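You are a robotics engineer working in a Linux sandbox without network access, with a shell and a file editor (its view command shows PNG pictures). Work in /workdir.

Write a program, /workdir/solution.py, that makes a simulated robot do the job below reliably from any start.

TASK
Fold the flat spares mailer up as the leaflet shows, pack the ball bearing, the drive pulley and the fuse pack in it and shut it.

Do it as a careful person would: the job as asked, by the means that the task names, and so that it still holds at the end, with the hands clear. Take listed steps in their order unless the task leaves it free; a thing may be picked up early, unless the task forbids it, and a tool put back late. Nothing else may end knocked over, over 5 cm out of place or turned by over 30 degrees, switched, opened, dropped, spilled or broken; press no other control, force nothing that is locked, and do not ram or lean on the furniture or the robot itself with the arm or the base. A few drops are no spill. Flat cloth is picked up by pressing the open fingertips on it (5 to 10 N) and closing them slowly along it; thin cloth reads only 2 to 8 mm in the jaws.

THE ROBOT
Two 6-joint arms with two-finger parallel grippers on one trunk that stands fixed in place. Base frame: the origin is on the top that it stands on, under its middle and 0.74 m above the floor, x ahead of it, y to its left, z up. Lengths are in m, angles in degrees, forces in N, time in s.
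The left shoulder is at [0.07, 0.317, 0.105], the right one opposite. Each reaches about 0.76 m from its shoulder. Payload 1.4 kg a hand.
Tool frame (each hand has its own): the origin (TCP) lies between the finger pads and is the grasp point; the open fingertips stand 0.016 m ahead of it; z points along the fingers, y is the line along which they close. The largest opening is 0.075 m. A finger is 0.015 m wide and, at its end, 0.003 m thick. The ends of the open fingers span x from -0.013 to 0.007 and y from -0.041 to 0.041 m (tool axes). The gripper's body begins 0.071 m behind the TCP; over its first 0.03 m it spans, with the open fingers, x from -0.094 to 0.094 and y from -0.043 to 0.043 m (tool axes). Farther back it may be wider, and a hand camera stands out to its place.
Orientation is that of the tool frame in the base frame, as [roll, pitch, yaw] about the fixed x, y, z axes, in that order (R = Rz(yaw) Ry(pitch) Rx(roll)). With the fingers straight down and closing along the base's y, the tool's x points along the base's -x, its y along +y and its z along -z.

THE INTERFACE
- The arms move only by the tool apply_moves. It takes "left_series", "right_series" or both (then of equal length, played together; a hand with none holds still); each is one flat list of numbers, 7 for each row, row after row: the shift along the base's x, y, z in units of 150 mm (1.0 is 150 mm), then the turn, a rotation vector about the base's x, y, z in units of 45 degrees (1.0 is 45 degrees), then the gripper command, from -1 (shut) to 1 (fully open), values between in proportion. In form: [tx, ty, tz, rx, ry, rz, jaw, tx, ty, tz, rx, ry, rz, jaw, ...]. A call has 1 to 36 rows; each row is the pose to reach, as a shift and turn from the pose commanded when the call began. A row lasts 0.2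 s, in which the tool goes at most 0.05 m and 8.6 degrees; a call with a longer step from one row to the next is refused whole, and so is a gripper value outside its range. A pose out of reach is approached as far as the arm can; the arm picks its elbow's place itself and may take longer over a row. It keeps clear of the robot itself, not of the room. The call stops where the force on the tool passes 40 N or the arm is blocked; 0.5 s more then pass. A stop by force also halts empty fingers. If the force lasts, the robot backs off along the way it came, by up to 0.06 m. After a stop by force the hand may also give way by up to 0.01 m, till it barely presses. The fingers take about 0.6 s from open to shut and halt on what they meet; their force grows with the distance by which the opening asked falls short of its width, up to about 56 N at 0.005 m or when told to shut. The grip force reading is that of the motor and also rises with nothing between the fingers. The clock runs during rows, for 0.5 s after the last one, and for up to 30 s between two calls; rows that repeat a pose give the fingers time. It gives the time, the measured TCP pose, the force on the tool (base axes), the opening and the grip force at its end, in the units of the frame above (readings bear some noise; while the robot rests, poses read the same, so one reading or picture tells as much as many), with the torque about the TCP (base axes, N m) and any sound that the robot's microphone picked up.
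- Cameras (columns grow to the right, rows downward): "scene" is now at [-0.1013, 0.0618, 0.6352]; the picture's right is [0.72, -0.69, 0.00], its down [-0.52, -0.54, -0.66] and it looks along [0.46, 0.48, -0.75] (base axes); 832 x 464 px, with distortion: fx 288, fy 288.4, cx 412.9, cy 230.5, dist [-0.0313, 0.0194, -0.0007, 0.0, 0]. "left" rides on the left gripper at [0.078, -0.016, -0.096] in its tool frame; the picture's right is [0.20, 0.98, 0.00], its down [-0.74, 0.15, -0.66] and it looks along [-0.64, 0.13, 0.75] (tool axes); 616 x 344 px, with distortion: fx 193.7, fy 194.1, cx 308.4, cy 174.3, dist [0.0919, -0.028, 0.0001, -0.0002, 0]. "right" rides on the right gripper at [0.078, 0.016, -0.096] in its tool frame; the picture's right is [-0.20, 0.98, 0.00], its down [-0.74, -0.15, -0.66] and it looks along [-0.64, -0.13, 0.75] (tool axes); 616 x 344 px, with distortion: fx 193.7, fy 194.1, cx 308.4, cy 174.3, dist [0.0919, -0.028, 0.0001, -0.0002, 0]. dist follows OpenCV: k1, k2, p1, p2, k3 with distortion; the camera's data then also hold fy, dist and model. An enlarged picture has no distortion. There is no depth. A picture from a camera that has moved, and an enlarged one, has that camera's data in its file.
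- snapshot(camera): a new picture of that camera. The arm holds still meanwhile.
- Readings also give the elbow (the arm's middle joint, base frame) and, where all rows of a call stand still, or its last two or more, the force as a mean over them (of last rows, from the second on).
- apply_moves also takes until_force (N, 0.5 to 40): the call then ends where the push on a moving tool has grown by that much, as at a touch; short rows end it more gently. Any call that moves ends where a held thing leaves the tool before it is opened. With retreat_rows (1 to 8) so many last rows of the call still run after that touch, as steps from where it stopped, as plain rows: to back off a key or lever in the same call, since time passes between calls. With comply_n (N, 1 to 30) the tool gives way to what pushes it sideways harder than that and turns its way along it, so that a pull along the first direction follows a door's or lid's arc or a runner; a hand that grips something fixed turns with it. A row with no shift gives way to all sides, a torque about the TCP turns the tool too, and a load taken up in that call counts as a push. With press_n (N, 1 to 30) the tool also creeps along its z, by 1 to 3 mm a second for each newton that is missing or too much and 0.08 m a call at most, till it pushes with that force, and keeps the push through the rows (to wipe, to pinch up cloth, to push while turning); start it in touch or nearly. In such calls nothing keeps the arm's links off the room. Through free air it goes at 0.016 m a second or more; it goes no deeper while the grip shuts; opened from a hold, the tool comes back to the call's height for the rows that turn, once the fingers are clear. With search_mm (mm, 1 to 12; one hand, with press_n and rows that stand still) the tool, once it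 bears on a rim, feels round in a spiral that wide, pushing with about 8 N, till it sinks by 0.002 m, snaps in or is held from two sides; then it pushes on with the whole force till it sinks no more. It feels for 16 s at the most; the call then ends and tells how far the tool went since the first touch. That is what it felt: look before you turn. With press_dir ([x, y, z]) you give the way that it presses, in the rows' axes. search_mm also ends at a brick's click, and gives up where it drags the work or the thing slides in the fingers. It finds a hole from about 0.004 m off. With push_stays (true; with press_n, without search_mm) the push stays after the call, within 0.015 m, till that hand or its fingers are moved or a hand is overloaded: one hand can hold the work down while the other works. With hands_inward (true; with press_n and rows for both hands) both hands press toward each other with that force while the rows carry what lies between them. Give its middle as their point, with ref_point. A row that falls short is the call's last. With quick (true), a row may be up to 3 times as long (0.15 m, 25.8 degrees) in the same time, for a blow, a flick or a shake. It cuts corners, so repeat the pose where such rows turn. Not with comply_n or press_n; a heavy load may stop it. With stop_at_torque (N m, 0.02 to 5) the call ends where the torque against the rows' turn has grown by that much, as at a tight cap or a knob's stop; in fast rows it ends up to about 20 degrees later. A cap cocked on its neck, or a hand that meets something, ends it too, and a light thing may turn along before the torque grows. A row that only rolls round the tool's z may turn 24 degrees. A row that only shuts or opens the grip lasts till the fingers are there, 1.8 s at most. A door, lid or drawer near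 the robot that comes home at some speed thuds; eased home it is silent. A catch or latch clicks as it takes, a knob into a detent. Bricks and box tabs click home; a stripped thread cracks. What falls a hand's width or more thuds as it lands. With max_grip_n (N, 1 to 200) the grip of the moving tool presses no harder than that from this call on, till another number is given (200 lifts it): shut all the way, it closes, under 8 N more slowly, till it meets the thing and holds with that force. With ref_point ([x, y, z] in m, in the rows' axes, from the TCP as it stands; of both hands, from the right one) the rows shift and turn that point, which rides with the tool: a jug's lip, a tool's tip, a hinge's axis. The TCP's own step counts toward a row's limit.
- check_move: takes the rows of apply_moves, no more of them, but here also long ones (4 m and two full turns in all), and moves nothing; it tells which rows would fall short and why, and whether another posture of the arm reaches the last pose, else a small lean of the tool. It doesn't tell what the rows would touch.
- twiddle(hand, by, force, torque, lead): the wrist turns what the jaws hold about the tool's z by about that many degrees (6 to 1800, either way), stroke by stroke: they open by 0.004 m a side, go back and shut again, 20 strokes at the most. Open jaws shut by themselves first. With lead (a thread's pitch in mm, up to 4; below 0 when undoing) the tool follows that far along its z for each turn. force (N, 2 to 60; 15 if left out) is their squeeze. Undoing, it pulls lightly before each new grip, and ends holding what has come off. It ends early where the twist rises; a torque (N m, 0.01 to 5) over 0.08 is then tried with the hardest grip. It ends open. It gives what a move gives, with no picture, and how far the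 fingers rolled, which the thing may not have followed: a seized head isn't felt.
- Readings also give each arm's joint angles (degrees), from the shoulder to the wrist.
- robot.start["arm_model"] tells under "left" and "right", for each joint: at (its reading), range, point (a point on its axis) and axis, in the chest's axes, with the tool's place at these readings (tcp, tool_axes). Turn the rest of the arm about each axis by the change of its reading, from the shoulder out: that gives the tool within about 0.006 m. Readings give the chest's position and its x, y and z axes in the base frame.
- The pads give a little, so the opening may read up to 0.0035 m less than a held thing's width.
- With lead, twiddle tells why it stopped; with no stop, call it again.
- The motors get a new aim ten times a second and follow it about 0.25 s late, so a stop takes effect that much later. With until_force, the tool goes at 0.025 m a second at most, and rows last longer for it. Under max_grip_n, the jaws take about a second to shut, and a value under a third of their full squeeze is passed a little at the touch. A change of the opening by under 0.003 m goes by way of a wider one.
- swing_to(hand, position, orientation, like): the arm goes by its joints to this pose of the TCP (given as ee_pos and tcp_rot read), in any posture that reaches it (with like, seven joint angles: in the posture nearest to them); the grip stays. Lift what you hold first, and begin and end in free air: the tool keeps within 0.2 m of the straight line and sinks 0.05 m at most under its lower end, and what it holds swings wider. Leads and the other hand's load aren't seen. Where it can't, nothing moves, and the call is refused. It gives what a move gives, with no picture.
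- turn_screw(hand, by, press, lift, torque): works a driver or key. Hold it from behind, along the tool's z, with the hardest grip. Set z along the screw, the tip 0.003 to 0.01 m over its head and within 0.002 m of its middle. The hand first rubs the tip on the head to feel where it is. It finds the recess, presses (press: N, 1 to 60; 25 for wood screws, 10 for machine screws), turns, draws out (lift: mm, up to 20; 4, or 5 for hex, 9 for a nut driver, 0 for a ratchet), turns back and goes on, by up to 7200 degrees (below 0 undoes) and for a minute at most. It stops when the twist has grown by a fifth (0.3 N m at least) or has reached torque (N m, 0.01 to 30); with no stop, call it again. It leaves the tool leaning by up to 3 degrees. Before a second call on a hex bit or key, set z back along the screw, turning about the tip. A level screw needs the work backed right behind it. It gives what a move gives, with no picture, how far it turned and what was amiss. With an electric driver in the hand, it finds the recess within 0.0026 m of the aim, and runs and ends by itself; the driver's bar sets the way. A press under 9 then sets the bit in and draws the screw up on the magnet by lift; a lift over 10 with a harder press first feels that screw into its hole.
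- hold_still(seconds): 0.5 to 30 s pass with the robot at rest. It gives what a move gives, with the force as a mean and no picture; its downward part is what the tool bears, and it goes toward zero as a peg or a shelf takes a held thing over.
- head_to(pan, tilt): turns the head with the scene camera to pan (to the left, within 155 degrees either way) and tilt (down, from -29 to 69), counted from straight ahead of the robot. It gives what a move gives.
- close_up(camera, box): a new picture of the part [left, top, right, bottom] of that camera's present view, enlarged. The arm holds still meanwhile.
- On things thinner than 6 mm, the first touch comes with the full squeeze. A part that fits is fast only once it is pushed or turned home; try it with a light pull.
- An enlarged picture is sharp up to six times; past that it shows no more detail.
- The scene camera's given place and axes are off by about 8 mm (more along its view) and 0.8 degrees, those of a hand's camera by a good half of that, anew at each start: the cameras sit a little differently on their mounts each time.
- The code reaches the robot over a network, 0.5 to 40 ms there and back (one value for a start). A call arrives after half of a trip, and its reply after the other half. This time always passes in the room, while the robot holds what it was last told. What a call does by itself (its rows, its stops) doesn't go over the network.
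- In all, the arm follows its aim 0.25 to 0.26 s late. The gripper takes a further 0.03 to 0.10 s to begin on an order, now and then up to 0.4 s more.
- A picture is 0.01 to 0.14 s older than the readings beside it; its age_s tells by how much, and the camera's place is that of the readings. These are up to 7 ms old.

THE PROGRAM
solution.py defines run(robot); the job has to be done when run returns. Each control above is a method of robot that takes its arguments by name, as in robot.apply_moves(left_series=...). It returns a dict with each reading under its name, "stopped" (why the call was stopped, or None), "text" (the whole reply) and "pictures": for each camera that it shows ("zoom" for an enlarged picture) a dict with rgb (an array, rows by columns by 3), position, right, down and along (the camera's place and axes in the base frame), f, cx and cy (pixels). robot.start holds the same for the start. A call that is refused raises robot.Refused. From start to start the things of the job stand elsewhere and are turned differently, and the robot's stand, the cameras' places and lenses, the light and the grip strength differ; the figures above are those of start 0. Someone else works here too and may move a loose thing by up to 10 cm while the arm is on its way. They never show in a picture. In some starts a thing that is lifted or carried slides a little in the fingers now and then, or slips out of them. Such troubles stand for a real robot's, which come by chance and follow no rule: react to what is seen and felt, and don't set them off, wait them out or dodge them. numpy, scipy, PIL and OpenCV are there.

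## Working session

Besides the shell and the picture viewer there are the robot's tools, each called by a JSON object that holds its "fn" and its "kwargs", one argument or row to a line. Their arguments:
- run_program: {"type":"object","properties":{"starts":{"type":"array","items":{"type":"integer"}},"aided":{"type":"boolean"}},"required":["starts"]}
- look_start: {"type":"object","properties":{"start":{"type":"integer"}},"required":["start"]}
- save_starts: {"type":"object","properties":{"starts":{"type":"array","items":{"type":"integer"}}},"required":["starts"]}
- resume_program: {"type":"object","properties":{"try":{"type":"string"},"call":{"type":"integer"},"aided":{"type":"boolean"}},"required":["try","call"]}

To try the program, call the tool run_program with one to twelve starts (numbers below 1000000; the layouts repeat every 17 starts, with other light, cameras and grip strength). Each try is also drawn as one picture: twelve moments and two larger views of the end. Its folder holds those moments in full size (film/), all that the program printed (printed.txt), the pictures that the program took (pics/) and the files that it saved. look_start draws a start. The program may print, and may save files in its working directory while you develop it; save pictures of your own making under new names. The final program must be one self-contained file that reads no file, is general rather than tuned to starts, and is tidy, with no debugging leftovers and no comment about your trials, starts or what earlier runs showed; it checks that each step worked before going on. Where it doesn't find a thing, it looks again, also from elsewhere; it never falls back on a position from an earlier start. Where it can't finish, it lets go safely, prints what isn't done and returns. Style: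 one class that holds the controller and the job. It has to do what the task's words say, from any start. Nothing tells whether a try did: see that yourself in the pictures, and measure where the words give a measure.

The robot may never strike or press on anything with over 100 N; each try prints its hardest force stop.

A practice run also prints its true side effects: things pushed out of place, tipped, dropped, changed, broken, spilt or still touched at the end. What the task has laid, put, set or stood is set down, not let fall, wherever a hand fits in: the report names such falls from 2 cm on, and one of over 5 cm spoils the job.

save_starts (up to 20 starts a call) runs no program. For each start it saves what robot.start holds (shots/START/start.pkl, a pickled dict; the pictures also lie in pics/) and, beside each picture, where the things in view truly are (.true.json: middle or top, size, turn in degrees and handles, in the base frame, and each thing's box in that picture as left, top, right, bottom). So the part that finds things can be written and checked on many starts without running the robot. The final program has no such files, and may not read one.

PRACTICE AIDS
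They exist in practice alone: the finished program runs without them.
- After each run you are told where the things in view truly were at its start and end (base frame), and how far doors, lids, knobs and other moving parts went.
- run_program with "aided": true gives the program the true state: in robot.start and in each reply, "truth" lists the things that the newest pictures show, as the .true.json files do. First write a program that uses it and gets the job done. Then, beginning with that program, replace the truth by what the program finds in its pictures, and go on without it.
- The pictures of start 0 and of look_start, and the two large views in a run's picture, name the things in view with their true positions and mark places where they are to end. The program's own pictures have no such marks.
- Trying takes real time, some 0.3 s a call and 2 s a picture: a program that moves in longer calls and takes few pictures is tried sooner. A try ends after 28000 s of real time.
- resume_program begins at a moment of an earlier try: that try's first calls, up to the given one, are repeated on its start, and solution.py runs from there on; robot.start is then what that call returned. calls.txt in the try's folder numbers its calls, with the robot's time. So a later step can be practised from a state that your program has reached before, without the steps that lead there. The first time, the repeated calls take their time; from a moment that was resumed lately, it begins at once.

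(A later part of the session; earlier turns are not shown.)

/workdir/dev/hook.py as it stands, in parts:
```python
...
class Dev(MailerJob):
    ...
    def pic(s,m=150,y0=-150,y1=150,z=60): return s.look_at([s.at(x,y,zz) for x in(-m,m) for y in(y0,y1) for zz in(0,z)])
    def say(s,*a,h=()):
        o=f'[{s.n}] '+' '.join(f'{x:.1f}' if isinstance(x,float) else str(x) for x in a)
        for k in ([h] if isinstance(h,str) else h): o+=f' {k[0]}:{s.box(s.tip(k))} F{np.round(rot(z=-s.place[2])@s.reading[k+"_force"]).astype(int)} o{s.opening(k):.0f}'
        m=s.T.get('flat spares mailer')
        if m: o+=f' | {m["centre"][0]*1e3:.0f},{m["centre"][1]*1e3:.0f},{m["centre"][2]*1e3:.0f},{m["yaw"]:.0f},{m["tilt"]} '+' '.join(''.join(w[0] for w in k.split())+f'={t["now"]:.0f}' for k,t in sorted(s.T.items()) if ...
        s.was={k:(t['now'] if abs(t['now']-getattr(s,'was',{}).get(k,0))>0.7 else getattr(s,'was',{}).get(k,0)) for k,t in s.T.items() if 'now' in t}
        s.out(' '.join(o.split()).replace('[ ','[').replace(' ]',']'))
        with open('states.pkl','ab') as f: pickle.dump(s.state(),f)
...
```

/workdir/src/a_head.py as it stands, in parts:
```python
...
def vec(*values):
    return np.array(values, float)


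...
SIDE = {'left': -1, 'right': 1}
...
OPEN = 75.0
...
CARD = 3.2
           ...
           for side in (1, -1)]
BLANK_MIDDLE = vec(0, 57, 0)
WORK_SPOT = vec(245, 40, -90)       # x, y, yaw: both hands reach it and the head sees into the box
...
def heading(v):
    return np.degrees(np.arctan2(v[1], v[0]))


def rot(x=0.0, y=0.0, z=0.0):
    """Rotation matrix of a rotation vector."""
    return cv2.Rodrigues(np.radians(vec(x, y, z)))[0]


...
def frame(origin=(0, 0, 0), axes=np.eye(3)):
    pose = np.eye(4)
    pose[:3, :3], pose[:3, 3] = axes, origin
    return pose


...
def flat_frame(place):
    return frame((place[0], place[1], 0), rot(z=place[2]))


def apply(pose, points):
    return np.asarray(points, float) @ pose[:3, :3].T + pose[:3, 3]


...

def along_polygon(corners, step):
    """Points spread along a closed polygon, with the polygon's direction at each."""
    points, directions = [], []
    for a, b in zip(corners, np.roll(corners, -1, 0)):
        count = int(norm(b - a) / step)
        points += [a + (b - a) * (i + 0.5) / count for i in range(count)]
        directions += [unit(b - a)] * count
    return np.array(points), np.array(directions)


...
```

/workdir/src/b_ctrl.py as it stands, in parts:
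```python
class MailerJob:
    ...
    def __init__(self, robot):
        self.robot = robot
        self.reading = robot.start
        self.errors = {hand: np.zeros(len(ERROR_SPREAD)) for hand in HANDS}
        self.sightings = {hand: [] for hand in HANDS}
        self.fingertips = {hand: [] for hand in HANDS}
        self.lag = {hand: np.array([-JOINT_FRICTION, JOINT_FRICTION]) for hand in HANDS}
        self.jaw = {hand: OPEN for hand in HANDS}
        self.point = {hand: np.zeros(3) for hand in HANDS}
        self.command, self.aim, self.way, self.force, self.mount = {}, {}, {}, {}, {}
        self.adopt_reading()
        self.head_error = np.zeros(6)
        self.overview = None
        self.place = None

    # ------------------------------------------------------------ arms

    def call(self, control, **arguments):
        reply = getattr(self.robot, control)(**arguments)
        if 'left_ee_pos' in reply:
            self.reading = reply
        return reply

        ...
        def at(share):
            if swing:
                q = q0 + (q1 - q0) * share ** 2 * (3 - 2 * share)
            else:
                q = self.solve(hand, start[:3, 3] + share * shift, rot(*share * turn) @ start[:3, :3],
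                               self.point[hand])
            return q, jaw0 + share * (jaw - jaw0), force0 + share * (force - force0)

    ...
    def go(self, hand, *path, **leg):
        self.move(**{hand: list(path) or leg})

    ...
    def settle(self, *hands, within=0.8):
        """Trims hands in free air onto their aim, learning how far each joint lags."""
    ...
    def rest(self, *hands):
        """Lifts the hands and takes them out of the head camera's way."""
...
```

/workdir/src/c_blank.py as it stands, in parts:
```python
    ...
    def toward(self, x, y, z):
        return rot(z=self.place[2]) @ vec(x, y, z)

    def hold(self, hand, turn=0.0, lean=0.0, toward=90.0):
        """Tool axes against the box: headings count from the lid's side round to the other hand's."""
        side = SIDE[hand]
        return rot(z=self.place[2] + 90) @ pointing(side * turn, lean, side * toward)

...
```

```bash
cd /workdir && cat src/c_blank.py dev/hook.py dev/mk.py dev/env.py dev/sheet.py
```

```text
    # ------------------------------------------------------------ the flat blank

    def at(self, x, y, z):
        """A point of the box frame in the base frame."""
        return apply(flat_frame(self.place), (x, y, z))

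    def toward(self, x, y, z):
        return rot(z=self.place[2]) @ vec(x, y, z)

    def hold(self, hand, turn=0.0, lean=0.0, toward=90.0):
        """Tool axes against the box: headings count from the lid's side round to the other hand's."""
        side = SIDE[hand]
        return rot(z=self.place[2] + 90) @ pointing(side * turn, lean, side * toward)

    def drag_blank(self):
        """Slides and turns the blank under the fingertips to the work spot."""
        for _ in range(10):
            if not self.locate_blank():
                raise Failed('the blank is not to be seen')
            middle = apply(flat_frame(self.place), BLANK_MIDDLE)
            shift = apply(flat_frame(WORK_SPOT), BLANK_MIDDLE) - middle
            turn = wrap(WORK_SPOT[2] - self.place[2])
            self.say('drag', shift, turn)  # DEV
            if norm(shift) < 12 and abs(turn) < 4:
                return
            turn /= np.ceil(abs(turn) / 72 + 1e-6)
            tracks = self.drag_tracks(middle, shift, turn) if norm(shift) < 90 else {}
            if len(tracks) < 2:
                tracks = self.drag_tracks(middle, shift, 0)
            self.drag_along(tracks)
            self.rest()
        raise Failed('the blank would not come to the work spot')

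    def drag_tracks(self, middle, shift, turn):
        """For each hand that can follow it, the track of a spot on its side of the blank."""
        centre = min((self.at(0, y, CARD) for y in range(-55, 60, 10)), key=lambda p: abs(p[0] - 270))
        tracks = {}
        for hand in HANDS:
            spot = centre + rot(z=-turn / 2) @ vec(0, -100 * SIDE[hand], 0)
            track = [middle + share * shift + rot(z=share * turn) @ (spot - middle) for share in np.linspace(0, 1, 7)]
            axes = pointing(20 * SIDE[hand], 15, 75 * SIDE[hand])
            if all(joint_margin(self.solve(hand, p, axes)) > 8 and 140 < norm((p - ARM_BASE[hand])[:2]) < 480
                   for p in track):
                tracks[hand] = track, axes
        if not tracks:
            raise Failed('the blank is out of reach')
        return tracks

    def drag_along(self, tracks):
        self.move(**{hand: dict(to=track[0] + (0, 0, 55), axes=axes, swing=True)
                     for hand, (track, axes) in tracks.items()})
        if not all([self.sight_blank(hand) for hand in tracks]):
            return
        paths = {}
        for hand, (track, _) in tracks.items():
            pulls = [2.8 * unit(b - a) + (0, 0, -5) for a, b in zip(track, track[1:])]
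            paths[hand] = [dict(to=track[0] + (0, 0, 12), jaw=0, swing=True), dict(to=track[0], speed=25),
                           dict(force=(0, 0, -5), rows=2), dict(force=pulls[0])]
            paths[hand] += [dict(to=p, force=pull) for p, pull in zip(track[1:], pulls)] + [dict(rows=2)]
        self.move(**paths)
        for _ in range(3):
            behind = {hand: (track[-1] - self.tip(hand)) * (1, 1, 0) for hand, (track, _) in tracks.items()}
            if max(map(norm, behind.values())) < 4:
                break
            self.move(**{hand: dict(to=self.target(hand)[:3, 3] + gap.clip(-15, 15)) for hand, gap in behind.items()})
        self.move(**{hand: dict(to=self.tip(hand), force=(0, 0, -3)) for hand in tracks})

    def calibrate(self):
        """Learns both arms' errors by looking at the blank from poses like those of the work."""
        self.sightings = {hand: [] for hand in HANDS}
        for x, y, z, *hold in CALIBRATION_POSES:
            self.move(**{hand: dict(to=self.at(SIDE[hand] * x, y, z), axes=self.hold(hand, *hold), jaw=0, swing=True)
                         for hand in HANDS})
            self.settle(*HANDS, within=9)
            for hand in HANDS:
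                self.sight_blank(hand)
        if min(len(self.sightings[hand]) for hand in HANDS) < 5:
            raise Failed('the hand cameras do not make out the blank')



import pickle,json,base64,zlib,time,traceback
np.set_printoptions(precision=1,suppress=True,linewidth=200)
W=dict;L,R_='left','right'
class Dev(MailerJob):
    def __init__(s,robot):
        s.n=0;s.T={};super().__init__(robot)
        if STATE:
            d=pickle.loads(zlib.decompress(base64.b64decode(STATE)));s.__dict__.update(d)
            if s.overview: s.overview['rgb']=np.zeros((464,832,3),np.float32)
        s.tr(robot.start)
    def tr(s,r):
        for t in r.get('truth') or []: s.T[t['name'].replace('flat spares mailer ','')]=t
    def call(s,c,**k):
        r=super().call(c,**k);s.n+=1;s.tr(r)
        if c=='apply_moves':
            for l in r['text'].split('\n'):
                if not l.startswith(('clock','left_','right_','chest','head','left joints','right joints','stops so far')): s.out(f'  >>{s.n} '+l[:200])
        with open('log.jsonl','a') as f: f.write(json.dumps({'n':s.n,'c':c,'r':{k:v for k,v in r.items() if k not in('pictures','text','truth')},'T':s.T,**{k:{h:list(v) for h,v in getattr(s,k).items()} for k in('aim','command','way','force')}})+'\n')
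        return r
    def out(s,l):
        if not QUIET: print(l)
        with open('say.txt','a') as f: f.write(l+'\n')
    def note(s,*a):
        with open('say.txt','a') as f: f.write(f'  ({s.n}) '+' '.join(' '.join(f'{x:.1f}' if isinstance(x,float) else str(x) for x in a).split())+'\n')
    def look(s,camera,box=None):
        v=super().look(camera,box)
        cv2.imwrite(f'v{s.n:03d}.png',v['rgb'][...,::-1].astype(np.uint8))
        pickle.dump({**v,'rgb':None,'camera':camera,'state':s.state()},open(f'v{s.n:03d}.pkl','wb'));return v
    def state(s):
        d={k:v for k,v in s.__dict__.items() if k!='robot'};d['reading']={k:v for k,v in s.reading.items() if k not in('pictures','text','truth','arm_model')}
        if s.overview: d['overview']={**s.overview,'rgb':None}
        return d
    def box(s,p): return apply(np.linalg.inv(flat_frame(s.place)),p)
    def pic(s,m=150,y0=-150,y1=150,z=60): return s.look_at([s.at(x,y,zz) for x in(-m,m) for y in(y0,y1) for zz in(0,z)])
    def say(s,*a,h=()):
        o=f'[{s.n}] '+' '.join(f'{x:.1f}' if isinstance(x,float) else str(x) for x in a)
        for k in ([h] if isinstance(h,str) else h): o+=f' {k[0]}:{s.box(s.tip(k))} F{np.round(rot(z=-s.place[2])@s.reading[k+"_force"]).astype(int)} o{s.opening(k):.0f}'
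        m=s.T.get('flat spares mailer')
        if m: o+=f' | {m["centre"][0]*1e3:.0f},{m["centre"][1]*1e3:.0f},{m["centre"][2]*1e3:.0f},{m["yaw"]:.0f},{m["tilt"]} '+' '.join(''.join(w[0] for w in k.split())+f'={t["now"]:.0f}' for k,t in sorted(s.T.items()) if 'now' in t and abs(t['now']-getattr(s,'was',{}).get(k,0))>0.7)
        s.was={k:(t['now'] if abs(t['now']-getattr(s,'was',{}).get(k,0))>0.7 else getattr(s,'was',{}).get(k,0)) for k,t in s.T.items() if 'now' in t}
        s.out(' '.join(o.split()).replace('[ ','[').replace(' ]',']'))
        with open('states.pkl','ab') as f: pickle.dump(s.state(),f)
def run(robot):
    s=Dev(robot)
    try: main(s)
    except Failed as e: s.say('FAILED',str(e)[:150],h=HANDS if s.place is not None else ());print('FAILED',s.n,str(e)[:100])
    s.say('end t=',s.reading['clock'])
import sys,glob,pickle,zlib,base64,os
# mk.py exp.py [run call]
s=''.join(open(f).read() for f in sorted(glob.glob('/workdir/src/[a-y]_*.py')));st=None
if len(sys.argv)>2:
    f=open(glob.glob(f'/workdir/runs/{sys.argv[2]}*')[0]+'/states.pkl','rb')
    while f.peek(1):
        d=pickle.load(f)
        if d['n']==int(sys.argv[3]): st=base64.b64encode(zlib.compress(pickle.dumps(d))).decode()
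    assert st
open('/workdir/solution.py','w').write(s+open('/workdir/dev/hook.py').read()+open(sys.argv[1]).read()+f'\nQUIET={bool(os.environ.get("Q"))}\nSTATE={st!r}\n')
import pickle,json,time,sys,glob
exec(''.join(open(f).read() for f in sorted(glob.glob('/workdir/src/[a-y]_*.py'))))
np.set_printoptions(precision=1,suppress=True,linewidth=200)
def rd(r): return glob.glob(f'/workdir/runs/{r}*')[0]
def log(r): return [json.loads(l) for l in open(rd(r)+'/log.jsonl')]
def job(state):
    j=MailerJob.__new__(MailerJob);j.__dict__.update(state);j.say=j.note=lambda *a,**k:print(*a);return j
def view(r,n):
    v=pickle.load(open(rd(r)+f'/v{n:03d}.pkl','rb'));v['rgb']=cv2.imread(rd(r)+f'/v{n:03d}.png')[...,::-1].astype(np.float32);return v,job(v['state'])
def states(r):
    f=open(rd(r)+'/states.pkl','rb');o={}
    while f.peek(1): d=pickle.load(f);o[d['n']]=d
    return o
import sys
from PIL import Image, ImageDraw
def sheet(files,out,cols=3,w=640):
    ims=[Image.open(f).convert('RGB') for f in files]
    h=int(w*ims[0].height/ims[0].width)
    rows=(len(ims)+cols-1)//cols
    S=Image.new('RGB',(cols*w,rows*h))
    for i,(im,f) in enumerate(zip(ims,files)):
        im=im.resize((w,h),Image.LANCZOS); ImageDraw.Draw(im).text((3,3),f[-32:],fill=(255,0,0))
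        S.paste(im,((i%cols)*w,(i//cols)*h))
    S.save(out)
if __name__=='__main__':
    sheet(sys.argv[4:],sys.argv[1],int(sys.argv[2]),int(sys.argv[3]))
```

```bash
cd /workdir && ls runs | tail -12; cat dev/x.py; ls runs/028*; cat runs/028*/say.txt | tail -30; ls view | tail -30
```

```text
017_start4
018_start4
019_start4
020_start4
021_start4
022_start4
023_start4
024_start4
025_start4
026_start4
027_start4
028_start4
def main(s):
    h='right';y=0
    def arc(a,F=3,R=36):
        r=vec(np.cos(np.radians(a)),0,np.sin(np.radians(a)));t=vec(-r[2],0,r[0])
        return W(to=s.at(*(vec(91.5,y,1.6)+R*r-2*t)),force=s.toward(*(F*t)),speed=60)
    for a1,T in ((135,15),(135,30),(135,90)):
        s.go(h,*[arc(a) for a in range(25,a1+1,10)]);s.say(a1,h=h)
        for i in range(3): s.call('hold_still',seconds=T/3)
        s.say(s.T['right side']['now'],s.reading['right_mean force'])
        s.go(h,*[arc(a,0) for a in range(a1,24,-10)]);s.say('back',s.T['right side']['now'])
    s.call('hold_still',seconds=30);s.say(s.T['right side']['now']);s.rest();s.pic();s.say()
calls.txt
film
film.png
log.jsonl
pics
printed.txt
say.txt
solution.py
states.pkl
v151.pkl
v151.png
[134] 135 r:[65.3 -3.8 30.9] F[3 0 5] o75 | 262,42,2,-87,0 rs=133
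[137] 135.3 [-0.1, -3.46, 5.45] | 262,42,2,-87,0 rbe=-2 rfe=-2 rs=135
[138] back 79.5 | 262,42,2,-87,0 rs=80
[139] 135 r:[66. -3.8 31.2] F[3 1 5] o75 | 262,42,2,-87,0 rs=132
[142] 135.1 [-0.56, -2.81, 4.96] | 262,42,2,-87,0 rs=135
[143] back 79.5 | 262,42,2,-87,0 rs=80
[144] 135 r:[66.3 -4.1 31.1] F[3 1 4] o75 | 262,42,2,-87,0 rs=131
[147] 135.3 [-0.42, -2.32, 4.55] | 262,43,2,-87,0 rs=135
[148] back 79.7 | 262,43,2,-87,0 rs=80
[149] 79.7 | 261,43,2,-87,0
[151] | 261,42,2,-87,0
[151] end t= 426.3 | 261,42,2,-87,0
a.png
b.png
blank.png
```

```bash
cd /workdir && python3 -c "
import json
l=[json.loads(x) for x in open('runs/028_start4/log.jsonl')]
T=l[-1]['T']
for k,v in T.items(): print(k, json.dumps(v)[:400])
"; cat dev/true_poses.json
```

```text
flat spares mailer {"name": "flat spares mailer", "centre": [0.261, 0.042, 0.002], "size": [0.183, 0.138, 0.003], "yaw": -87.0, "tilt": 0, "foot_top_z": [0.0, 0.003]}
ball bearing {"name": "ball bearing", "centre": [0.223, 0.487, 0.009], "size": [0.047, 0.047, 0.018], "yaw": 112.0, "tilt": 0, "foot_top_z": [0.0, 0.018]}
inside {"name": "flat spares mailer inside", "top": [0.263, 0.043, 0.003], "size": [0.156, 0.101], "yaw": -87.0}
drive pulley {"name": "drive pulley", "centre": [0.391, -0.168, 0.009], "size": [0.044, 0.044, 0.018], "yaw": -171.0, "tilt": 0, "foot_top_z": [0.0, 0.018]}
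fuse pack {"name": "fuse pack", "centre": [0.193, 0.609, 0.009], "size": [0.07, 0.04, 0.018], "yaw": 1.0, "tilt": 0, "foot_top_z": [0.0, 0.018]}
right lid wing {"name": "flat spares mailer right lid wing", "centre": [0.451, -0.053, 0.002], "handles": [[0.462, -0.067, 0.002]], "moves": "turns", "axis": [-1.0, -0.05, 0.0], "pivot": [0.447, -0.036, 0.002], "now": 0.1, "shut_open": [90.0, 0.0]}
lid flap {"name": "flat spares mailer lid flap", "centre": [0.528, 0.055, 0.002], "handles": [[0.54, 0.056, 0.002]], "moves": "turns", "axis": [0.06, -1.0, 0.0], "pivot": [0.508, 0.054, 0.002], "now": 0.1, "shut_open": [90.0, 0.0]}
lid {"name": "flat spares mailer lid", "centre": [0.443, 0.051, 0.002], "moves": "turns", "axis": [0.05, -1.0, 0.0], "pivot": [0.378, 0.048, 0.002], "now": -0.1, "shut_open": [90.0, 0.0]}
right back ear {"name": "flat spares mailer right back ear", "centre": [0.359, -0.049, 0.025], "handles": [[0.379, -0.048, 0.021]], "moves": "turns", "axis": [0.01, -0.18, 0.98], "pivot": [0.332, -0.05, 0.026], "now": -1.3, "shut_open": [90.0, 0.0]}
back wall {"name": "flat spares mailer back wall", "centre": [0.355, 0.047, 0.002], "moves": "turns", "axis": [0.05, -1.0, 0.0], "pivot": [0.33, 0.046, 0.002], "now": 0.1, "shut_open": [90.0, 0.0]}
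left lid wing {"name": "flat spares mailer left lid wing", "centre": [0.44, 0.156, 0.002], "handles": [[0.451, 0.171, 0.002]], "moves": "turns", "axis": [1.0, 0.05, 0.0], "pivot": [0.438, 0.138, 0.002], "now": 0.3, "shut_open": [90.0, 0.0]}
right side {"name": "flat spares mailer right side", "centre": [0.266, -0.053, 0.025], "moves": "turns", "axis": [-1.0, -0.05, 0.0], "pivot": [0.266, -0.049, 0.002], "now": 79.7, "shut_open": [90.0, 0.0]}
left back ear {"name": "flat spares mailer left back ear", "centre": [0.348, 0.162, 0.002], "handles": [[0.369, 0.154, 0.002]], "moves": "turns", "axis": [0.05, -1.0, 0.0], "pivot": [0.321, 0.162, 0.002], "now": 0.3, "shut_open": [90.0, 0.0]}
right front ear {"name": "flat spares mailer right front ear", "centre": [0.171, -0.058, 0.025], "handles": [[0.149, -0.059, 0.021]], "moves": "turns", "axis": [-0.01, 0.18, -0.98], "pivot": [0.2, -0.057, 0.026], "now": -1.3, "shut_open": [90.0, 0.0]}
inner wall {"name": "flat spares mailer inner wall", "centre": [0.114, 0.035, 0.002], "handles": [[0.098, 0.035, 0.002]], "moves": "turns", "axis": [-0.05, 1.0, 0.0], "pivot": [0.138, 0.037, 0.002], "now": 0.1, "shut_open": [90.0, 0.0]}
left side {"name": "flat spares mailer left side", "centre": [0.256, 0.158, 0.002], "moves": "turns", "axis": [1.0, 0.05, 0.0], "pivot": [0.257, 0.134, 0.002], "now": 0.2, "shut_open": [90.0, 0.0]}
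wall top {"name": "flat spares mailer wall top", "centre": [0.141, 0.037, 0.002], "moves": "turns", "axis": [-0.05, 1.0, 0.0], "pivot": [0.145, 0.037, 0.002], "now": -0.1, "shut_open": [90.0, 0.0]}
front wall {"name": "flat spares mailer front wall", "centre": [0.168, 0.038, 0.002], "moves": "turns", "axis": [-0.05, 1.0, 0.0], "pivot": [0.192, 0.039, 0.002], "now": 0.0, "shut_open": [90.0, 0.0]}
left front ear {"name": "flat spares mailer left front ear", "centre": [0.161, 0.153, 0.002], "handles": [[0.139, 0.142, 0.002]], "moves": "turns", "axis": [-0.05, 1.0, 0.0], "pivot": [0.19, 0.155, 0.002], "now": 0.1, "shut_open": [90.0, 0.0]}
[[0.19980510773653126, 0.2080000736606423, 94.94689725050212], [0.1448282932478423, -0.13176001066607165, 97.94507006618859], [0.25385727629684324, 0.19968674310917187, 94.19785244215254], [0.2512535637721258, -0.016124812034986127, 106.1261832410803], [0.2581607551949432, 0.08860215926099871, -11.726469195309933], [0.22332335651545254, 0.29786306826336706, 97.69686427291785], [0.2287686069619321, -0.29609484079501225, 168.94630632902573], [0.30470559577055234, 0.3355845249518365, 89.61654721883963], [0.2928815302878425, 0.27941713908717297, 104.61216500152204], [0.21409355083787618, 0.22157813645418412, 76.61301018546305], [0.3176359558888786, 0.15716306947194272, 171.61073775007662], [0.3385830828390377, 0.046161205827116115, 49.465491224628174], [0.15984320821324077, 0.08196849397577731, -64.54765622420064], [0.22282576736616055, 0.24202886649030156, 95.06797643092779], [0.26931767671692336, 0.28969527297382835, 69.94587884561183], [0.25692390806626036, 0.21503953031246603, 19.9012449214082], [0.20791561489563454, 0.14311887923717242, 60.194186335889086]]
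```

View /workdir/runs/028_start4/v151.png

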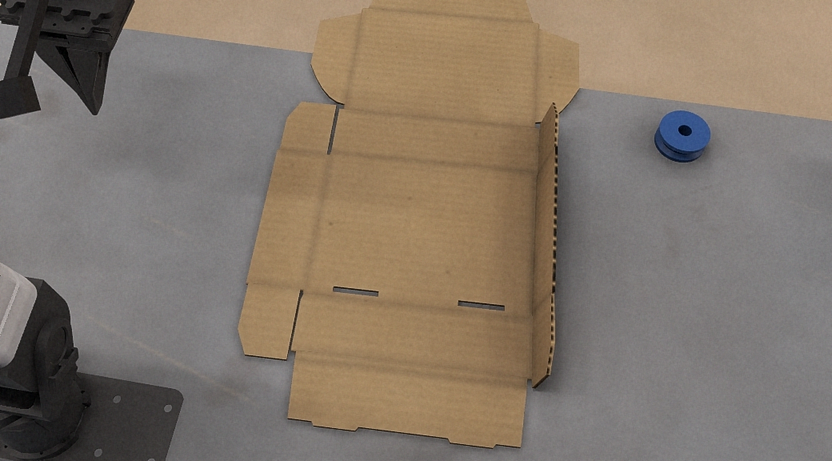

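View /workdir/start0/pics/000_scene.png

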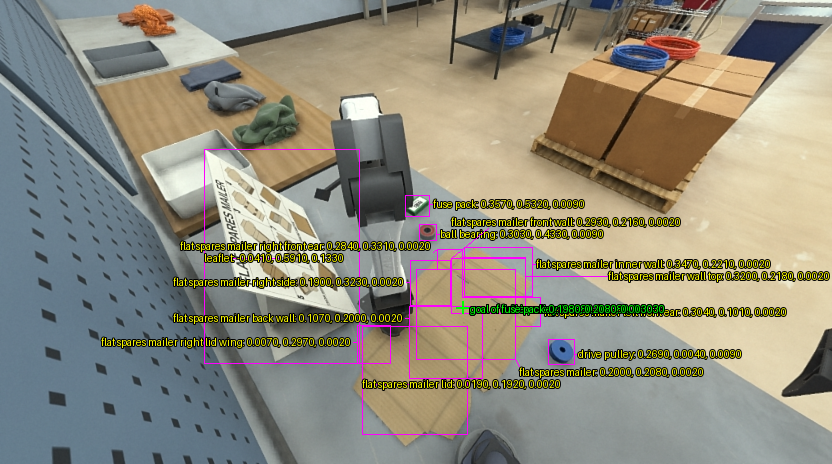

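View /workdir/runs/027_start4/film.png

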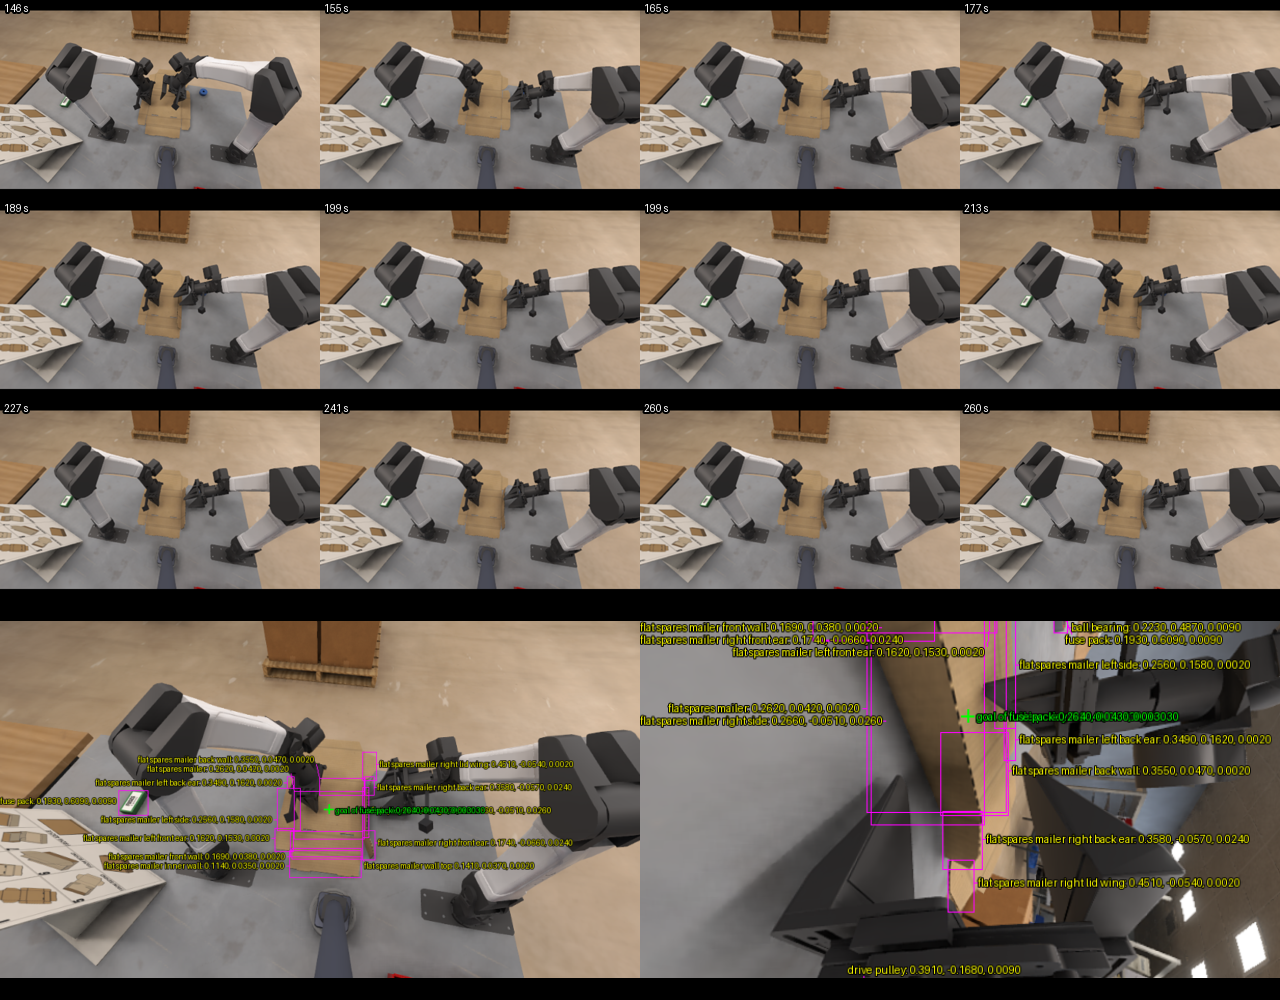

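```bash
cd /workdir && for r in 020 024 025 026; do echo "== $r"; sed -n '/^def main/,/^QUIET/p' runs/${r}_start4/solution.py | cut -c1-260; tail -22 runs/${r}_start4/say.txt | cut -c1-150; done; tail -5 runs/027_start4/calls.txt | cut -c1-200
```

```text
== 020
def main(s):
    s.rest();s.call('head_to',**HEAD_POSE);s.drag_blank();s.calibrate()
    for h in HANDS:
        e=np.array([apply(seen@np.linalg.inv(s.mount[h]@nudge(s.errors[h][12:18])),(0,0,0))-arm_pose(h,q,s.errors[h],pl)[:3,3] for q,pl,seen,w in s.sightings[h]]);s.say(len(e),np.sqrt((e**2).mean(0)))
    s.rest();s.say("rest")
    h='right';o='left'
    s.move(left=W(to=s.at(-40,30,15),axes=s.hold(o,20,15),swing=True),right=W(to=s.at(145,0,15),axes=s.hold(h,0,40),point=(0,-39,0),jaw=75,swing=True));s.settle(h,o);s.say('hover',h=HANDS)
    s.go(o,W(to=s.at(-40,30,3),speed=25),W(force=(0,0,-18)))
    for z in (6,4,2,0,-2,-4): s.go(h,to=s.at(145,0,z),speed=20);s.say(z,h=h)
    s.say(h=o);s.look(h);s.pic()

QUIET=False
  (68) sight left [-2.7 -0.3 -4.3 -0.1 0.4 0.2] 136
  (69) sight right [-0.4 -2.7 -5.6 0.2 -0.2 -0.1] 119
  (71) sight left [-4. 0.1 -3.2 0.3 0.6 0.4] 184
  (72) sight right [ 2.6 -0.6 -2.9 0.6 -0.2 -0.2] 161
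  (74) sight left [-1.8 2. -2. 0.4 0.3 0.1] 240
  (75) sight right [ 2.7 2.9 -3.5 0.6 0. -0. ] 203
  (77) sight left [ 0.4 -0.1 0.1 0.2 -0.1 -0.4] 212
  (78) sight right [-0.3 -3.1 1.4 -0.2 0.5 0.5] 191
  (80) sight left [ 0.8 0.4 1.3 0. -0.5 -0.2] 198
  (81) sight right [-2. -0.1 1.8 -0.3 0.7 0.1] 183
[81] 8 [1.3 0.6 1.2] | 264,40,2,-87,0
[81] 8 [1.7 1.1 1.4] | 264,40,2,-87,0
[82] rest | 264,40,2,-87,0
[86] hover l:[-41. 29.7 13.6] F[3 6 0] o0 r:[146. -0.4 14.5] F[0 7 0] o75 | 264,40,2,-87,0
[88] 6 r:[145.5 0.8 6.6] F[1 0 3] o75 | 264,40,2,-87,0
[89] 4 r:[145.3 0.5 3.6] F[1 1 3] o75 | 264,40,2,-87,0
[90] 2 r:[145.2 0.6 1.9] F[2 1 3] o75 | 264,40,2,-87,0
[91] 0 r:[145. 0.8 1.] F[3 2 5] o75 | 264,40,2,-87,0
[92] -2 r:[145.1 0.8 0.8] F[4 1 7] o75 | 264,40,2,-87,0
[93] -4 r:[145.1 0.8 0.7] F[3 0 10] o75 | 264,40,2,-87,0
[93] l:[-38.8 28.6 4.7] F[-2 1 22] o0 | 264,40,2,-87,0
[95] end t= 129.7 | 264,40,2,-87,0
== 024
def main(s):
    h='right';s.go(L,W(force=(0,0,0)),W(to=s.at(-40,30,15)),W(to=s.at(-80,0,15),axes=s.hold(L,10,22),swing=True),W(to=s.at(-80,0,3),speed=25),W(force=s.toward(5,0,-24)))
    for lean,y,F in ((6,-20,15),(15,-20,15),(40,-20,15),(66,-20,15)):
        s.go(h,to=s.at(146,y,12),axes=s.hold(h,0,lean),swing=True);s.settle(h)
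        s.go(h,W(to=s.at(143,y,0),speed=20),W(rows=2),W(to=s.at(140,y,0),force=s.toward(-F,0,-2),rows=5));s.say(lean,'in',h=h)
        o=''
        for a in (0,6,12,18,24,30,36,44):
            r=vec(np.cos(np.radians(a)),0,np.sin(np.radians(a)));t=vec(-r[2],0,r[0])
            s.go(h,to=s.at(*(vec(91.5,y,0.5)+48.5*r)),force=s.toward(*(-F*r+min(5,a*.3)*t)),speed=25)
            p=s.box(s.tip(h));o+=f' {a}:{p[0]:.1f},{p[2]:.1f}={s.T["right side"]["now"]}({s.reading["right_force"][2]:.0f})'
            if norm((p-(91.5,0,0.5))[::2])<40 or p[0]<100: break
        s.go(h,W(force=(0,0,0)),W(to=s.at(150,y,25)));s.say(o)
        if s.T["right side"]["now"]>3: break

QUIET=False
[94] 6 in r:[142.5 -23.3 0.4] F[21 -5 1] o75 | 264,40,2,-87,0
[103] 0:142.5,0.2=-0.1(-1) 6:141.9,3.3=3.2(-4) 12:141.4,5.1=5.4(-6) 18:140.5,10.6=11.4(-6) 24:139.5,13.8=15.1(-4) 30:136.8,20.1=23.4(-2) 36:135.2,23.2
[103] end t= 147.8 | 262,42,2,-87,0
== 025
def main(s):
    h='right';y=0;s.go(L,force=(0,0,-20))
    s.go(h,to=s.at(150,y,12),axes=s.hold(h,0,62),swing=True);s.settle(h)
    s.go(h,W(to=s.at(146,y,0.5),speed=20),W(to=s.at(126,y,0.5),speed=20));s.say('in',h=h)
    s.go(h,to=s.at(120,y,10));s.say(h=h)
    def arc(a,F=3):
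        r=vec(np.cos(np.radians(a)),0,np.sin(np.radians(a)));t=vec(-r[2],0,r[0])
        return W(to=s.at(*(vec(91.5,y,1.6)+36*r-2*t)),force=s.toward(*(F*t)),speed=40)
    a0=20
    for a1 in (30,45,60,90,110,125):
        s.go(h,*[arc(a) for a in range(a0,a1+1,5)]);s.say(a1,h=h)
        a0=max(0,a1-45);s.go(h,*[arc(a,0) for a in range(a1,a0-1,-5)]);s.say('back',h=h)
        if a1 in(90,): s.look(h);s.pic()
    s.call('hold_still',seconds=10);s.say(s.T['right side']['now']);s.pic()

QUIET=False
[107] in r:[127.3 3.5 2.] F[3 5 -2] o75 | 262,42,2,-87,0 rs=10
[108] r:[124.4 2.8 3.4] F[4 2 -3] o75 | 262,42,2,-87,0 rs=13
[109] 30 r:[122.3 1.7 18.2] F[1 0 -6] o75 | 262,42,8,-87,4 bw=1 ls=4 rs=14
[110] back r:[126.9 1.8 2.2] F[0 0 4] o75 | 262,42,2,-87,0 bw=0 ls=2 rs=11
[111] 45 r:[116.8 -1.3 26.6] F[3 0 -5] o75 | 262,43,11,-87,6 bw=2 fw=1 llw=1 ls=6 rs=16
[112] back r:[127.3 1.8 1.5] F[0 0 3] o75 | 262,42,2,-87,0 bw=0 ls=2 rs=10
[113] 60 r:[110.3 -3.4 31.2] F[4 0 -4] o75 | 262,43,14,-87,8 bw=2 ls=8 rs=16
[114] back r:[126.9 1.8 9.] F[-1 1 2] o75 | 262,42,3,-87,1 bw=0 ls=2 rs=14
[115] 90 r:[94.2 -3.4 32.4] F[5 -1 -5] o75 | 262,43,17,-87,10 bw=3 llw=2 ls=10 rs=15
[116] back r:[119.4 2.8 25.] F[-1 -1 1] o75 | 262,43,11,-87,6 bw=1 ls=6 rs=14
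[119] 110 r:[82.9 -0.5 30.1] F[4 -1 1] o75 | 262,44,19,-87,11 bw=3 fw=2 ls=11 rs=15
[120] back r:[108.2 2. 29.] F[-2 1 1] o75 | 262,43,14,-87,8 bw=2 ls=8 rs=14
[121] 125 r:[75.5 -0.9 25.3] F[4 2 2] o75 | 262,44,18,-88,10 bw=3 ls=10 rs=16
[122] back r:[101.6 -0.3 29.1] F[-3 1 -6] o75 | 262,43,15,-88,9 ls=9 rs=14
[123] 14.3 | 262,43,15,-88,9
[124] end t= 199.8 | 262,43,15,-88,9
== 026
def main(s):
    h='right';y=0;s.go(L,W(force=(0,0,0)),W(to=s.at(-80,0,15)),W(to=s.at(-35,0,15),axes=s.hold(L,10,25),swing=True),W(to=s.at(-35,0,3),speed=25),W(force=(0,0,-22)))
    s.go(h,to=s.at(150,y,12),axes=s.hold(h,0,62),swing=True);s.settle(h)
    s.go(h,W(to=s.at(146,y,0.5),speed=20),W(to=s.at(126,y,0.5),speed=20));s.say('in',h=h)
    s.go(h,to=s.at(120,y,10));s.say(h=h)
    def arc(a,F=3):
        r=vec(np.cos(np.radians(a)),0,np.sin(np.radians(a)));t=vec(-r[2],0,r[0])
        return W(to=s.at(*(vec(91.5,y,1.6)+36*r-2*t)),force=s.toward(*(F*t)),speed=40)
    a0=20
    for a1 in (30,45,60,90,110,125):
        s.go(h,*[arc(a) for a in range(a0,a1+1,5)]);s.say(a1,h=h)
        a0=max(0,a1-45);s.go(h,*[arc(a,0) for a in range(a1,a0-1,-5)]);s.say('back',h=h)
        if a1 in(90,): s.look(h);s.pic()
    s.call('hold_still',seconds=10);s.say(s.T['right side']['now']);s.pic()

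QUIET=False
[107] in r:[127.6 1.6 1.9] F[4 4 -1] o75 | 262,42,2,-87,0 rs=10
[108] r:[124.2 1.2 3.8] F[1 2 -6] o75 | 262,42,2,-87,0 rs=15
[109] 30 r:[122.8 0.4 14.5] F[0 0 -9] o75 | 262,42,2,-87,0 rs=27
[110] back r:[127.8 1.1 1.6] F[-1 0 3] o75 | 262,42,2,-87,0 rs=11
[111] 45 r:[123.3 0.3 17.9] F[5 0 -8] o75 | 262,42,2,-87,0 rs=30
[112] back r:[127.8 0.8 2.] F[-2 0 3] o75 | 262,42,2,-87,0 rs=13
[113] 60 r:[118.7 -0.7 21.8] F[7 0 -6] o75 | 262,42,2,-87,0 rs=40
[114] back r:[127.5 0.3 9.6] F[-2 -1 3] o75 | 262,42,2,-87,0 rs=19
[115] 90 r:[97.3 -0.7 31.8] F[6 -1 -3] o75 | 262,42,2,-87,0 rs=80
[116] back r:[119.1 2.2 26.1] F[-2 0 2] o75 | 262,42,2,-87,0 rs=44
[119] 110 r:[81.6 -2.2 35.4] F[6 -1 4] o75 | 262,42,2,-87,0 rs=107
[120] back r:[108. 2.2 32.5] F[-1 0 2] o75 | 262,42,2,-87,0 rs=64
[121] 125 r:[72.4 -0.3 34.1] F[5 2 5] o75 | 262,42,2,-87,0 rs=121
[122] back r:[101. -0.2 35.] F[-2 -1 -4] o75 | 262,42,2,-87,0 rs=75
[123] 74.9 | 262,42,2,-87,0
[124] end t= 202.7 | 262,42,2,-87,0
136 241.0 s apply_moves
137 244.9 s apply_moves
138 249.1 s apply_moves
139 259.6 s hold_still
140 259.6 s close_up
```

```bash
cd /workdir
python3 - <<'EOF'
import re
s=open('/workdir/src/a_head.py').read()
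s=s.replace("BLANK_MIDDLE = ","""# Each panel's parent, a point on its crease in the flat blank, and the heading from crease to panel.
CREASES = {'front': ('base', 0, -69.1, -90), 'top': ('front', 0, -117.2, -90), 'inner': ('top', 0, -123.9, -90),
           'back': ('base', 0, 69.1, 90), 'lid': ('back', 0, 117.2, 90), 'flap': ('lid', 0, 245.2, 90),
           'left side': ('base', -91.5, 0, 180), 'right side': ('base', 91.5, 0, 0),
           'left wing': ('lid', -87, 180, 180), 'right wing': ('lid', 87, 180, 0),
           'left front ear': ('left side', -117, -65.7, -90), 'right front ear': ('right side', 117, -65.7, -90),
           'left back ear': ('left side', -117, 65.7, 90), 'right back ear': ('right side', 117, 65.7, 90)}
BLANK_MIDDLE = """)
s=s.replace("def along_polygon(",'''def folding(panel, angles):
    """Takes a panel's points from the flat blank to where they are with the creases at these angles."""
    if panel == 'base':
        return np.eye(4)
    parent, x, y, outward = CREASES[panel]
    pivot, axis = vec(x, y, CARD / 2), rot(z=outward) @ (0, -1, 0)
    return folding(parent, angles) @ frame(pivot, rot(*angles[panel] * axis)) @ frame(-pivot)


def along_polygon(''')
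open('/workdir/src/a_head.py','w').write(s)
s=open('/workdir/src/b_ctrl.py').read()
s=s.replace("        self.place = None\n","        self.place = None\n        self.angles = dict.fromkeys(CREASES, 0.0)\n")
open('/workdir/src/b_ctrl.py','w').write(s)
s=open('/workdir/dev/hook.py').read()
s=s.replace("    def box(s,p)",'''    NAMES={'front':'front wall','top':'wall top','inner':'inner wall','back':'back wall','flap':'lid flap','left wing':'left lid wing','right wing':'right lid wing'}
    def tang(s): return {k:s.T[s.NAMES.get(k,k)]['now'] for k in CREASES}
    def traw(s):
        a=s.tang();P=np.array([apply(folding(k,a),(c[1],c[2],1.6)) for k,c in CREASES.items()]);Q=1e3*np.array([s.T[s.NAMES.get(k,k)]['pivot'] for k in CREASES])
        i=[0,1,2,3,4,5,6,7];m=s.T['flat spares mailer']
        return least_squares(lambda x:(apply(flat_frame(x),P[i])-Q[i])[:,:2].ravel(),[m['centre'][0]*1e3,m['centre'][1]*1e3,m['yaw']],loss='cauchy').x
    def tie(s): s.link=flat_frame(s.place)@np.linalg.inv(flat_frame(s.traw()))
    def tplace(s):
        f=s.link@flat_frame(s.traw());return vec(f[0,3],f[1,3],heading(f[:,0]))
    def true(s): s.place=s.tplace();s.angles=s.tang()
    def box(s,p)''')
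open('/workdir/dev/hook.py','w').write(s)
EOF
cat > src/d_fold.py <<'EOF'

    # ------------------------------------------------------------ folding

    def panel(self, name, angle=None):
        """Takes a panel's points from the flat blank to the base frame, with its own crease at this angle."""
        return flat_frame(self.place) @ folding(name, self.angles if angle is None else {**self.angles, name: angle})

    def wait(self, seconds):
        self.call('hold_still', seconds=seconds)

    def hold_down(self, hand, x, y, force=22):
        """Presses the mailer onto the bench at a point on the hand's own side."""
        spot = self.at(SIDE[hand] * x, y, CARD)
        self.go(hand, dict(to=spot + (0, 0, 65), axes=self.hold(hand, 10, 22), jaw=0, point=(0, 0, 0), swing=True),
                dict(to=spot + (0, 0, 12)), dict(to=spot, speed=25), dict(force=(0, 0, -force)))

    def pry_side(self, hand):
        """Lifts a side by the friction on its cut edge till it keeps a gap to the bench."""
        side, name = SIDE[hand], hand + ' side'
        self.go(hand, to=self.at(side * 147, 0, 14), axes=self.hold(hand, 0, 5), point=(0, -39 * side, 0),
                jaw=OPEN, swing=True)
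        self.settle(hand)
        path = [dict(to=self.at(side * 144, 0, -0.5), speed=20), dict(rows=2),
                dict(to=self.at(side * 140, 0, 0), force=self.toward(-15 * side, 0, -2))]
        self.go(hand, *path); self.say('in', h=hand); path = []  # DEV
        for angle in range(0, 29, 4):
            pose = self.panel(name, angle)
            path.append(dict(to=apply(pose, (side * 140, 0, 0.5)), axes=self.hold(hand, 0, 5 - angle / 4),
                             force=pose[:3, :3] @ (-15 * side, 0, min(5, 0.4 * angle)), speed=20))
        self.go(hand, *path)
        self.say('pried', h=hand)  # DEV
        self.wait(6)
        self.say('held', h=hand)  # DEV
        self.go(hand, dict(force=(0, 0, 0)), dict(to=self.at(side * 152, 0, 22)))

    def raise_side(self, hand):
        side, name = SIDE[hand], hand + ' side'
        self.hold_down(OTHER[hand], 38, 0, 24)
        self.pry_side(hand)
        self.say('rests')  # DEV
        self.go(hand, to=self.at(side * 152, 0, 12), axes=self.hold(hand, 0, 58), swing=True)
        self.settle(hand)
        self.go(hand, dict(to=self.at(side * 146, 0, 1), speed=20), dict(to=self.at(side * 125, 0, 1), speed=20))
        self.say('under', h=hand)  # DEV

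        def push(angle, force):
            pose = self.panel(name, angle)
            return dict(to=apply(pose, (side * 126, 0, -0.4)), force=pose[:3, 2] * force)

        self.go(hand, *[push(angle, 5 if angle < 60 else 3.5) for angle in range(15, 136, 10)])
        self.wait(10)
        self.say('over', h=hand)  # DEV
        self.go(hand, *[push(angle, 0) for angle in range(135, 50, -20)])
        self.angles[name] = 78.0
        self.rest()
EOF
sed -i "s/^SIDE = .*/&\nOTHER = {'left': 'right', 'right': 'left'}/" src/a_head.py
cat > dev/x.py <<'EOF'
def main(s):
    s.tie()
    for h in ('right','left'):
        s.raise_side(h);s.true();s.pic();s.say(s.place)
EOF
python3 dev/mk.py dev/x.py 020 82
```

```text
(no output)
```

{"fn": "resume_program", "kwargs": {
  "try": "020_start4",
  "call": 82,
  "aided": true
}}

```text
start 4: the program ran to its end; ended at 132 s after 7 calls; force stops 1, the hardest at 40 N; side effects: kit box is still touched; picture: runs/029_start4/film.png
truly, at the start (base frame, m): flat spares mailer middle [0.258, 0.089, 0.002], turned -12.0 degrees; ball bearing middle [0.223, 0.487, 0.009], turned 112.0 degrees; flat spares mailer inside top [0.258, 0.09, 0.003], turned -12.0 degrees; drive pulley middle [0.384, -0.153, 0.009], turned -179.0 degrees; fuse pack middle [0.193, 0.609, 0.009], turned 1.0 degrees; flat spares mailer right lid wing middle [0.398, 0.248, 0.002], turned to 0.0 degrees (shut 90.0, open 0.0); flat spares mailer lid flap middle [0.312, 0.348, 0.002], turned to 0.0 degrees (shut 90.0, open 0.0); flat spares mailer lid middle [0.295, 0.266, 0.002], turned to -0.0 degrees (shut 90.0, open 0.0); flat spares mailer right back ear middle [0.39, 0.156, 0.002], turned to 0.0 degrees (shut 90.0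, open 0.0); flat spares mailer back wall middle [0.277, 0.18, 0.002], turned to -0.0 degrees (shut 90.0, open 0.0); flat spares mailer left lid wing middle [0.193, 0.29, 0.002], turned to 0.0 degrees (shut 90.0, open 0.0); flat spares mailer right side middle [0.371, 0.065, 0.002], turned to 0.0 degrees (shut 90.0, open 0.0); flat spares mailer left back ear middle [0.164, 0.203, 0.002], turned to 0.0 degrees (shut 90.0, open 0.0); flat spares mailer right front ear middle [0.352, -0.028, 0.002], turned to -0.0 degrees (shut 90.0, open 0.0); flat spares mailer inner wall middle [0.228, -0.056, 0.002], turned to 0.0 degrees (shut 90.0, open 0.0); flat spares mailer left side middle [0.145, 0.112, 0.002], turned to 0.0 degrees (shut 90.0, open 0.0)
truly, at the end (base frame, m): flat spares mailer middle [0.263, 0.051, 0.002], turned -86.0 degrees; ball bearing middle [0.223, 0.487, 0.009], turned 112.0 degrees; flat spares mailer inside top [0.264, 0.051, 0.003], turned -86.0 degrees; drive pulley middle [0.39, -0.168, 0.009], turned -171.0 degrees; fuse pack middle [0.193, 0.609, 0.009], turned 1.0 degrees; flat spares mailer right side middle [0.272, -0.064, 0.002], turned to 0.7 degrees (shut 90.0, open 0.0); flat spares mailer left side middle [0.254, 0.167, 0.002], turned to 0.4 degrees (shut 90.0, open 0.0); flat spares mailer right back ear middle [0.364, -0.057, 0.002], turned to 0.3 degrees (shut 90.0, open 0.0); flat spares mailer front wall middle [0.17, 0.044, 0.002], turned to 0.2 degrees (shut 90.0, open 0.0); flat spares mailer right front ear middle [0.177, -0.071, 0.002], turned to 0.2 degrees (shut 90.0, open 0.0); flat spares mailer back wall middle [0.356, 0.058, 0.002], turned to 0.1 degrees (shut 90.0, open 0.0); flat spares mailer left front ear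 middle [0.159, 0.159, 0.002], turned to 0.3 degrees (shut 90.0, open 0.0); flat spares mailer left back ear middle [0.346, 0.174, 0.002], turned to 0.4 degrees (shut 90.0, open 0.0); flat spares mailer wall top middle [0.142, 0.042, 0.002], turned to -0.1 degrees (shut 90.0, open 0.0); flat spares mailer inner wall middle [0.116, 0.04, 0.002], turned to 0.1 degrees (shut 90.0, open 0.0); flat spares mailer right lid wing middle [0.454, -0.039, 0.002], turned to 0.2 degrees (shut 90.0, open 0.0)
truly, parts that move: flat spares mailer right lid wing turns from 90 (shut) to 0 (open) degrees: 0 at the start, 0 to 0.2 on the way, 0.2 at the end; flat spares mailer lid flap turns from 90 (shut) to 0 (open) degrees: 0 at the start, 0 to 0.1 on the way, 0.1 at the end; flat spares mailer lid turns from 90 (shut) to 0 (open) degrees: -0 at the start, -0.1 to -0 on the way, -0 at the end; flat spares mailer right back ear turns from 90 (shut) to 0 (open) degrees: 0 at the start, 0 to 0.3 on the way, 0.3 at the end; flat spares mailer back wall turns from 90 (shut) to 0 (open) degrees: -0 at the start, -0 to 0.1 on the way, 0.1 at the end; flat spares mailer left lid wing turns from 90 (shut) to 0 (open) degrees: 0 at the start, 0 to 0.4 on the way, 0.4 at the end; flat spares mailer right side turns from 90 (shut) to 0 (open) degrees: 0 at the start, 0 to 0.7 on the way, 0.7 at the end; flat spares mailer left back ear turns from 90 (shut) to 0 (open) degrees: 0 at the start, 0 to 0.4 on the way, 0.4 at the end
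[88] in r:[141.7 -1.2 0.1] F[21 -7 -1] o75 | 264,41,2,-87,0
  >>89 stopped in row 4 (left hand): the force on the tool passed its limit at 40 N (the readings are from after the stop); the commanded pose is now the measured one
[89] FAILED stopped in row 4 (left hand): the force on the tool passed its limit at 40 N (the readings are from after the stop); the commanded pose is now the mea l:[-45.8 -5. 3.9] F[-1 1 6] o0 r:[125.1 5.1 4.6] F[-3 1 2] o75 | 263,51,2,-86,0
FAILED 89 stopped in row 4 (left hand): the force on the tool passed its limit at 40 N (the readings are from 
[89] end t= 132.3 | 263,51,2,-86,0
```

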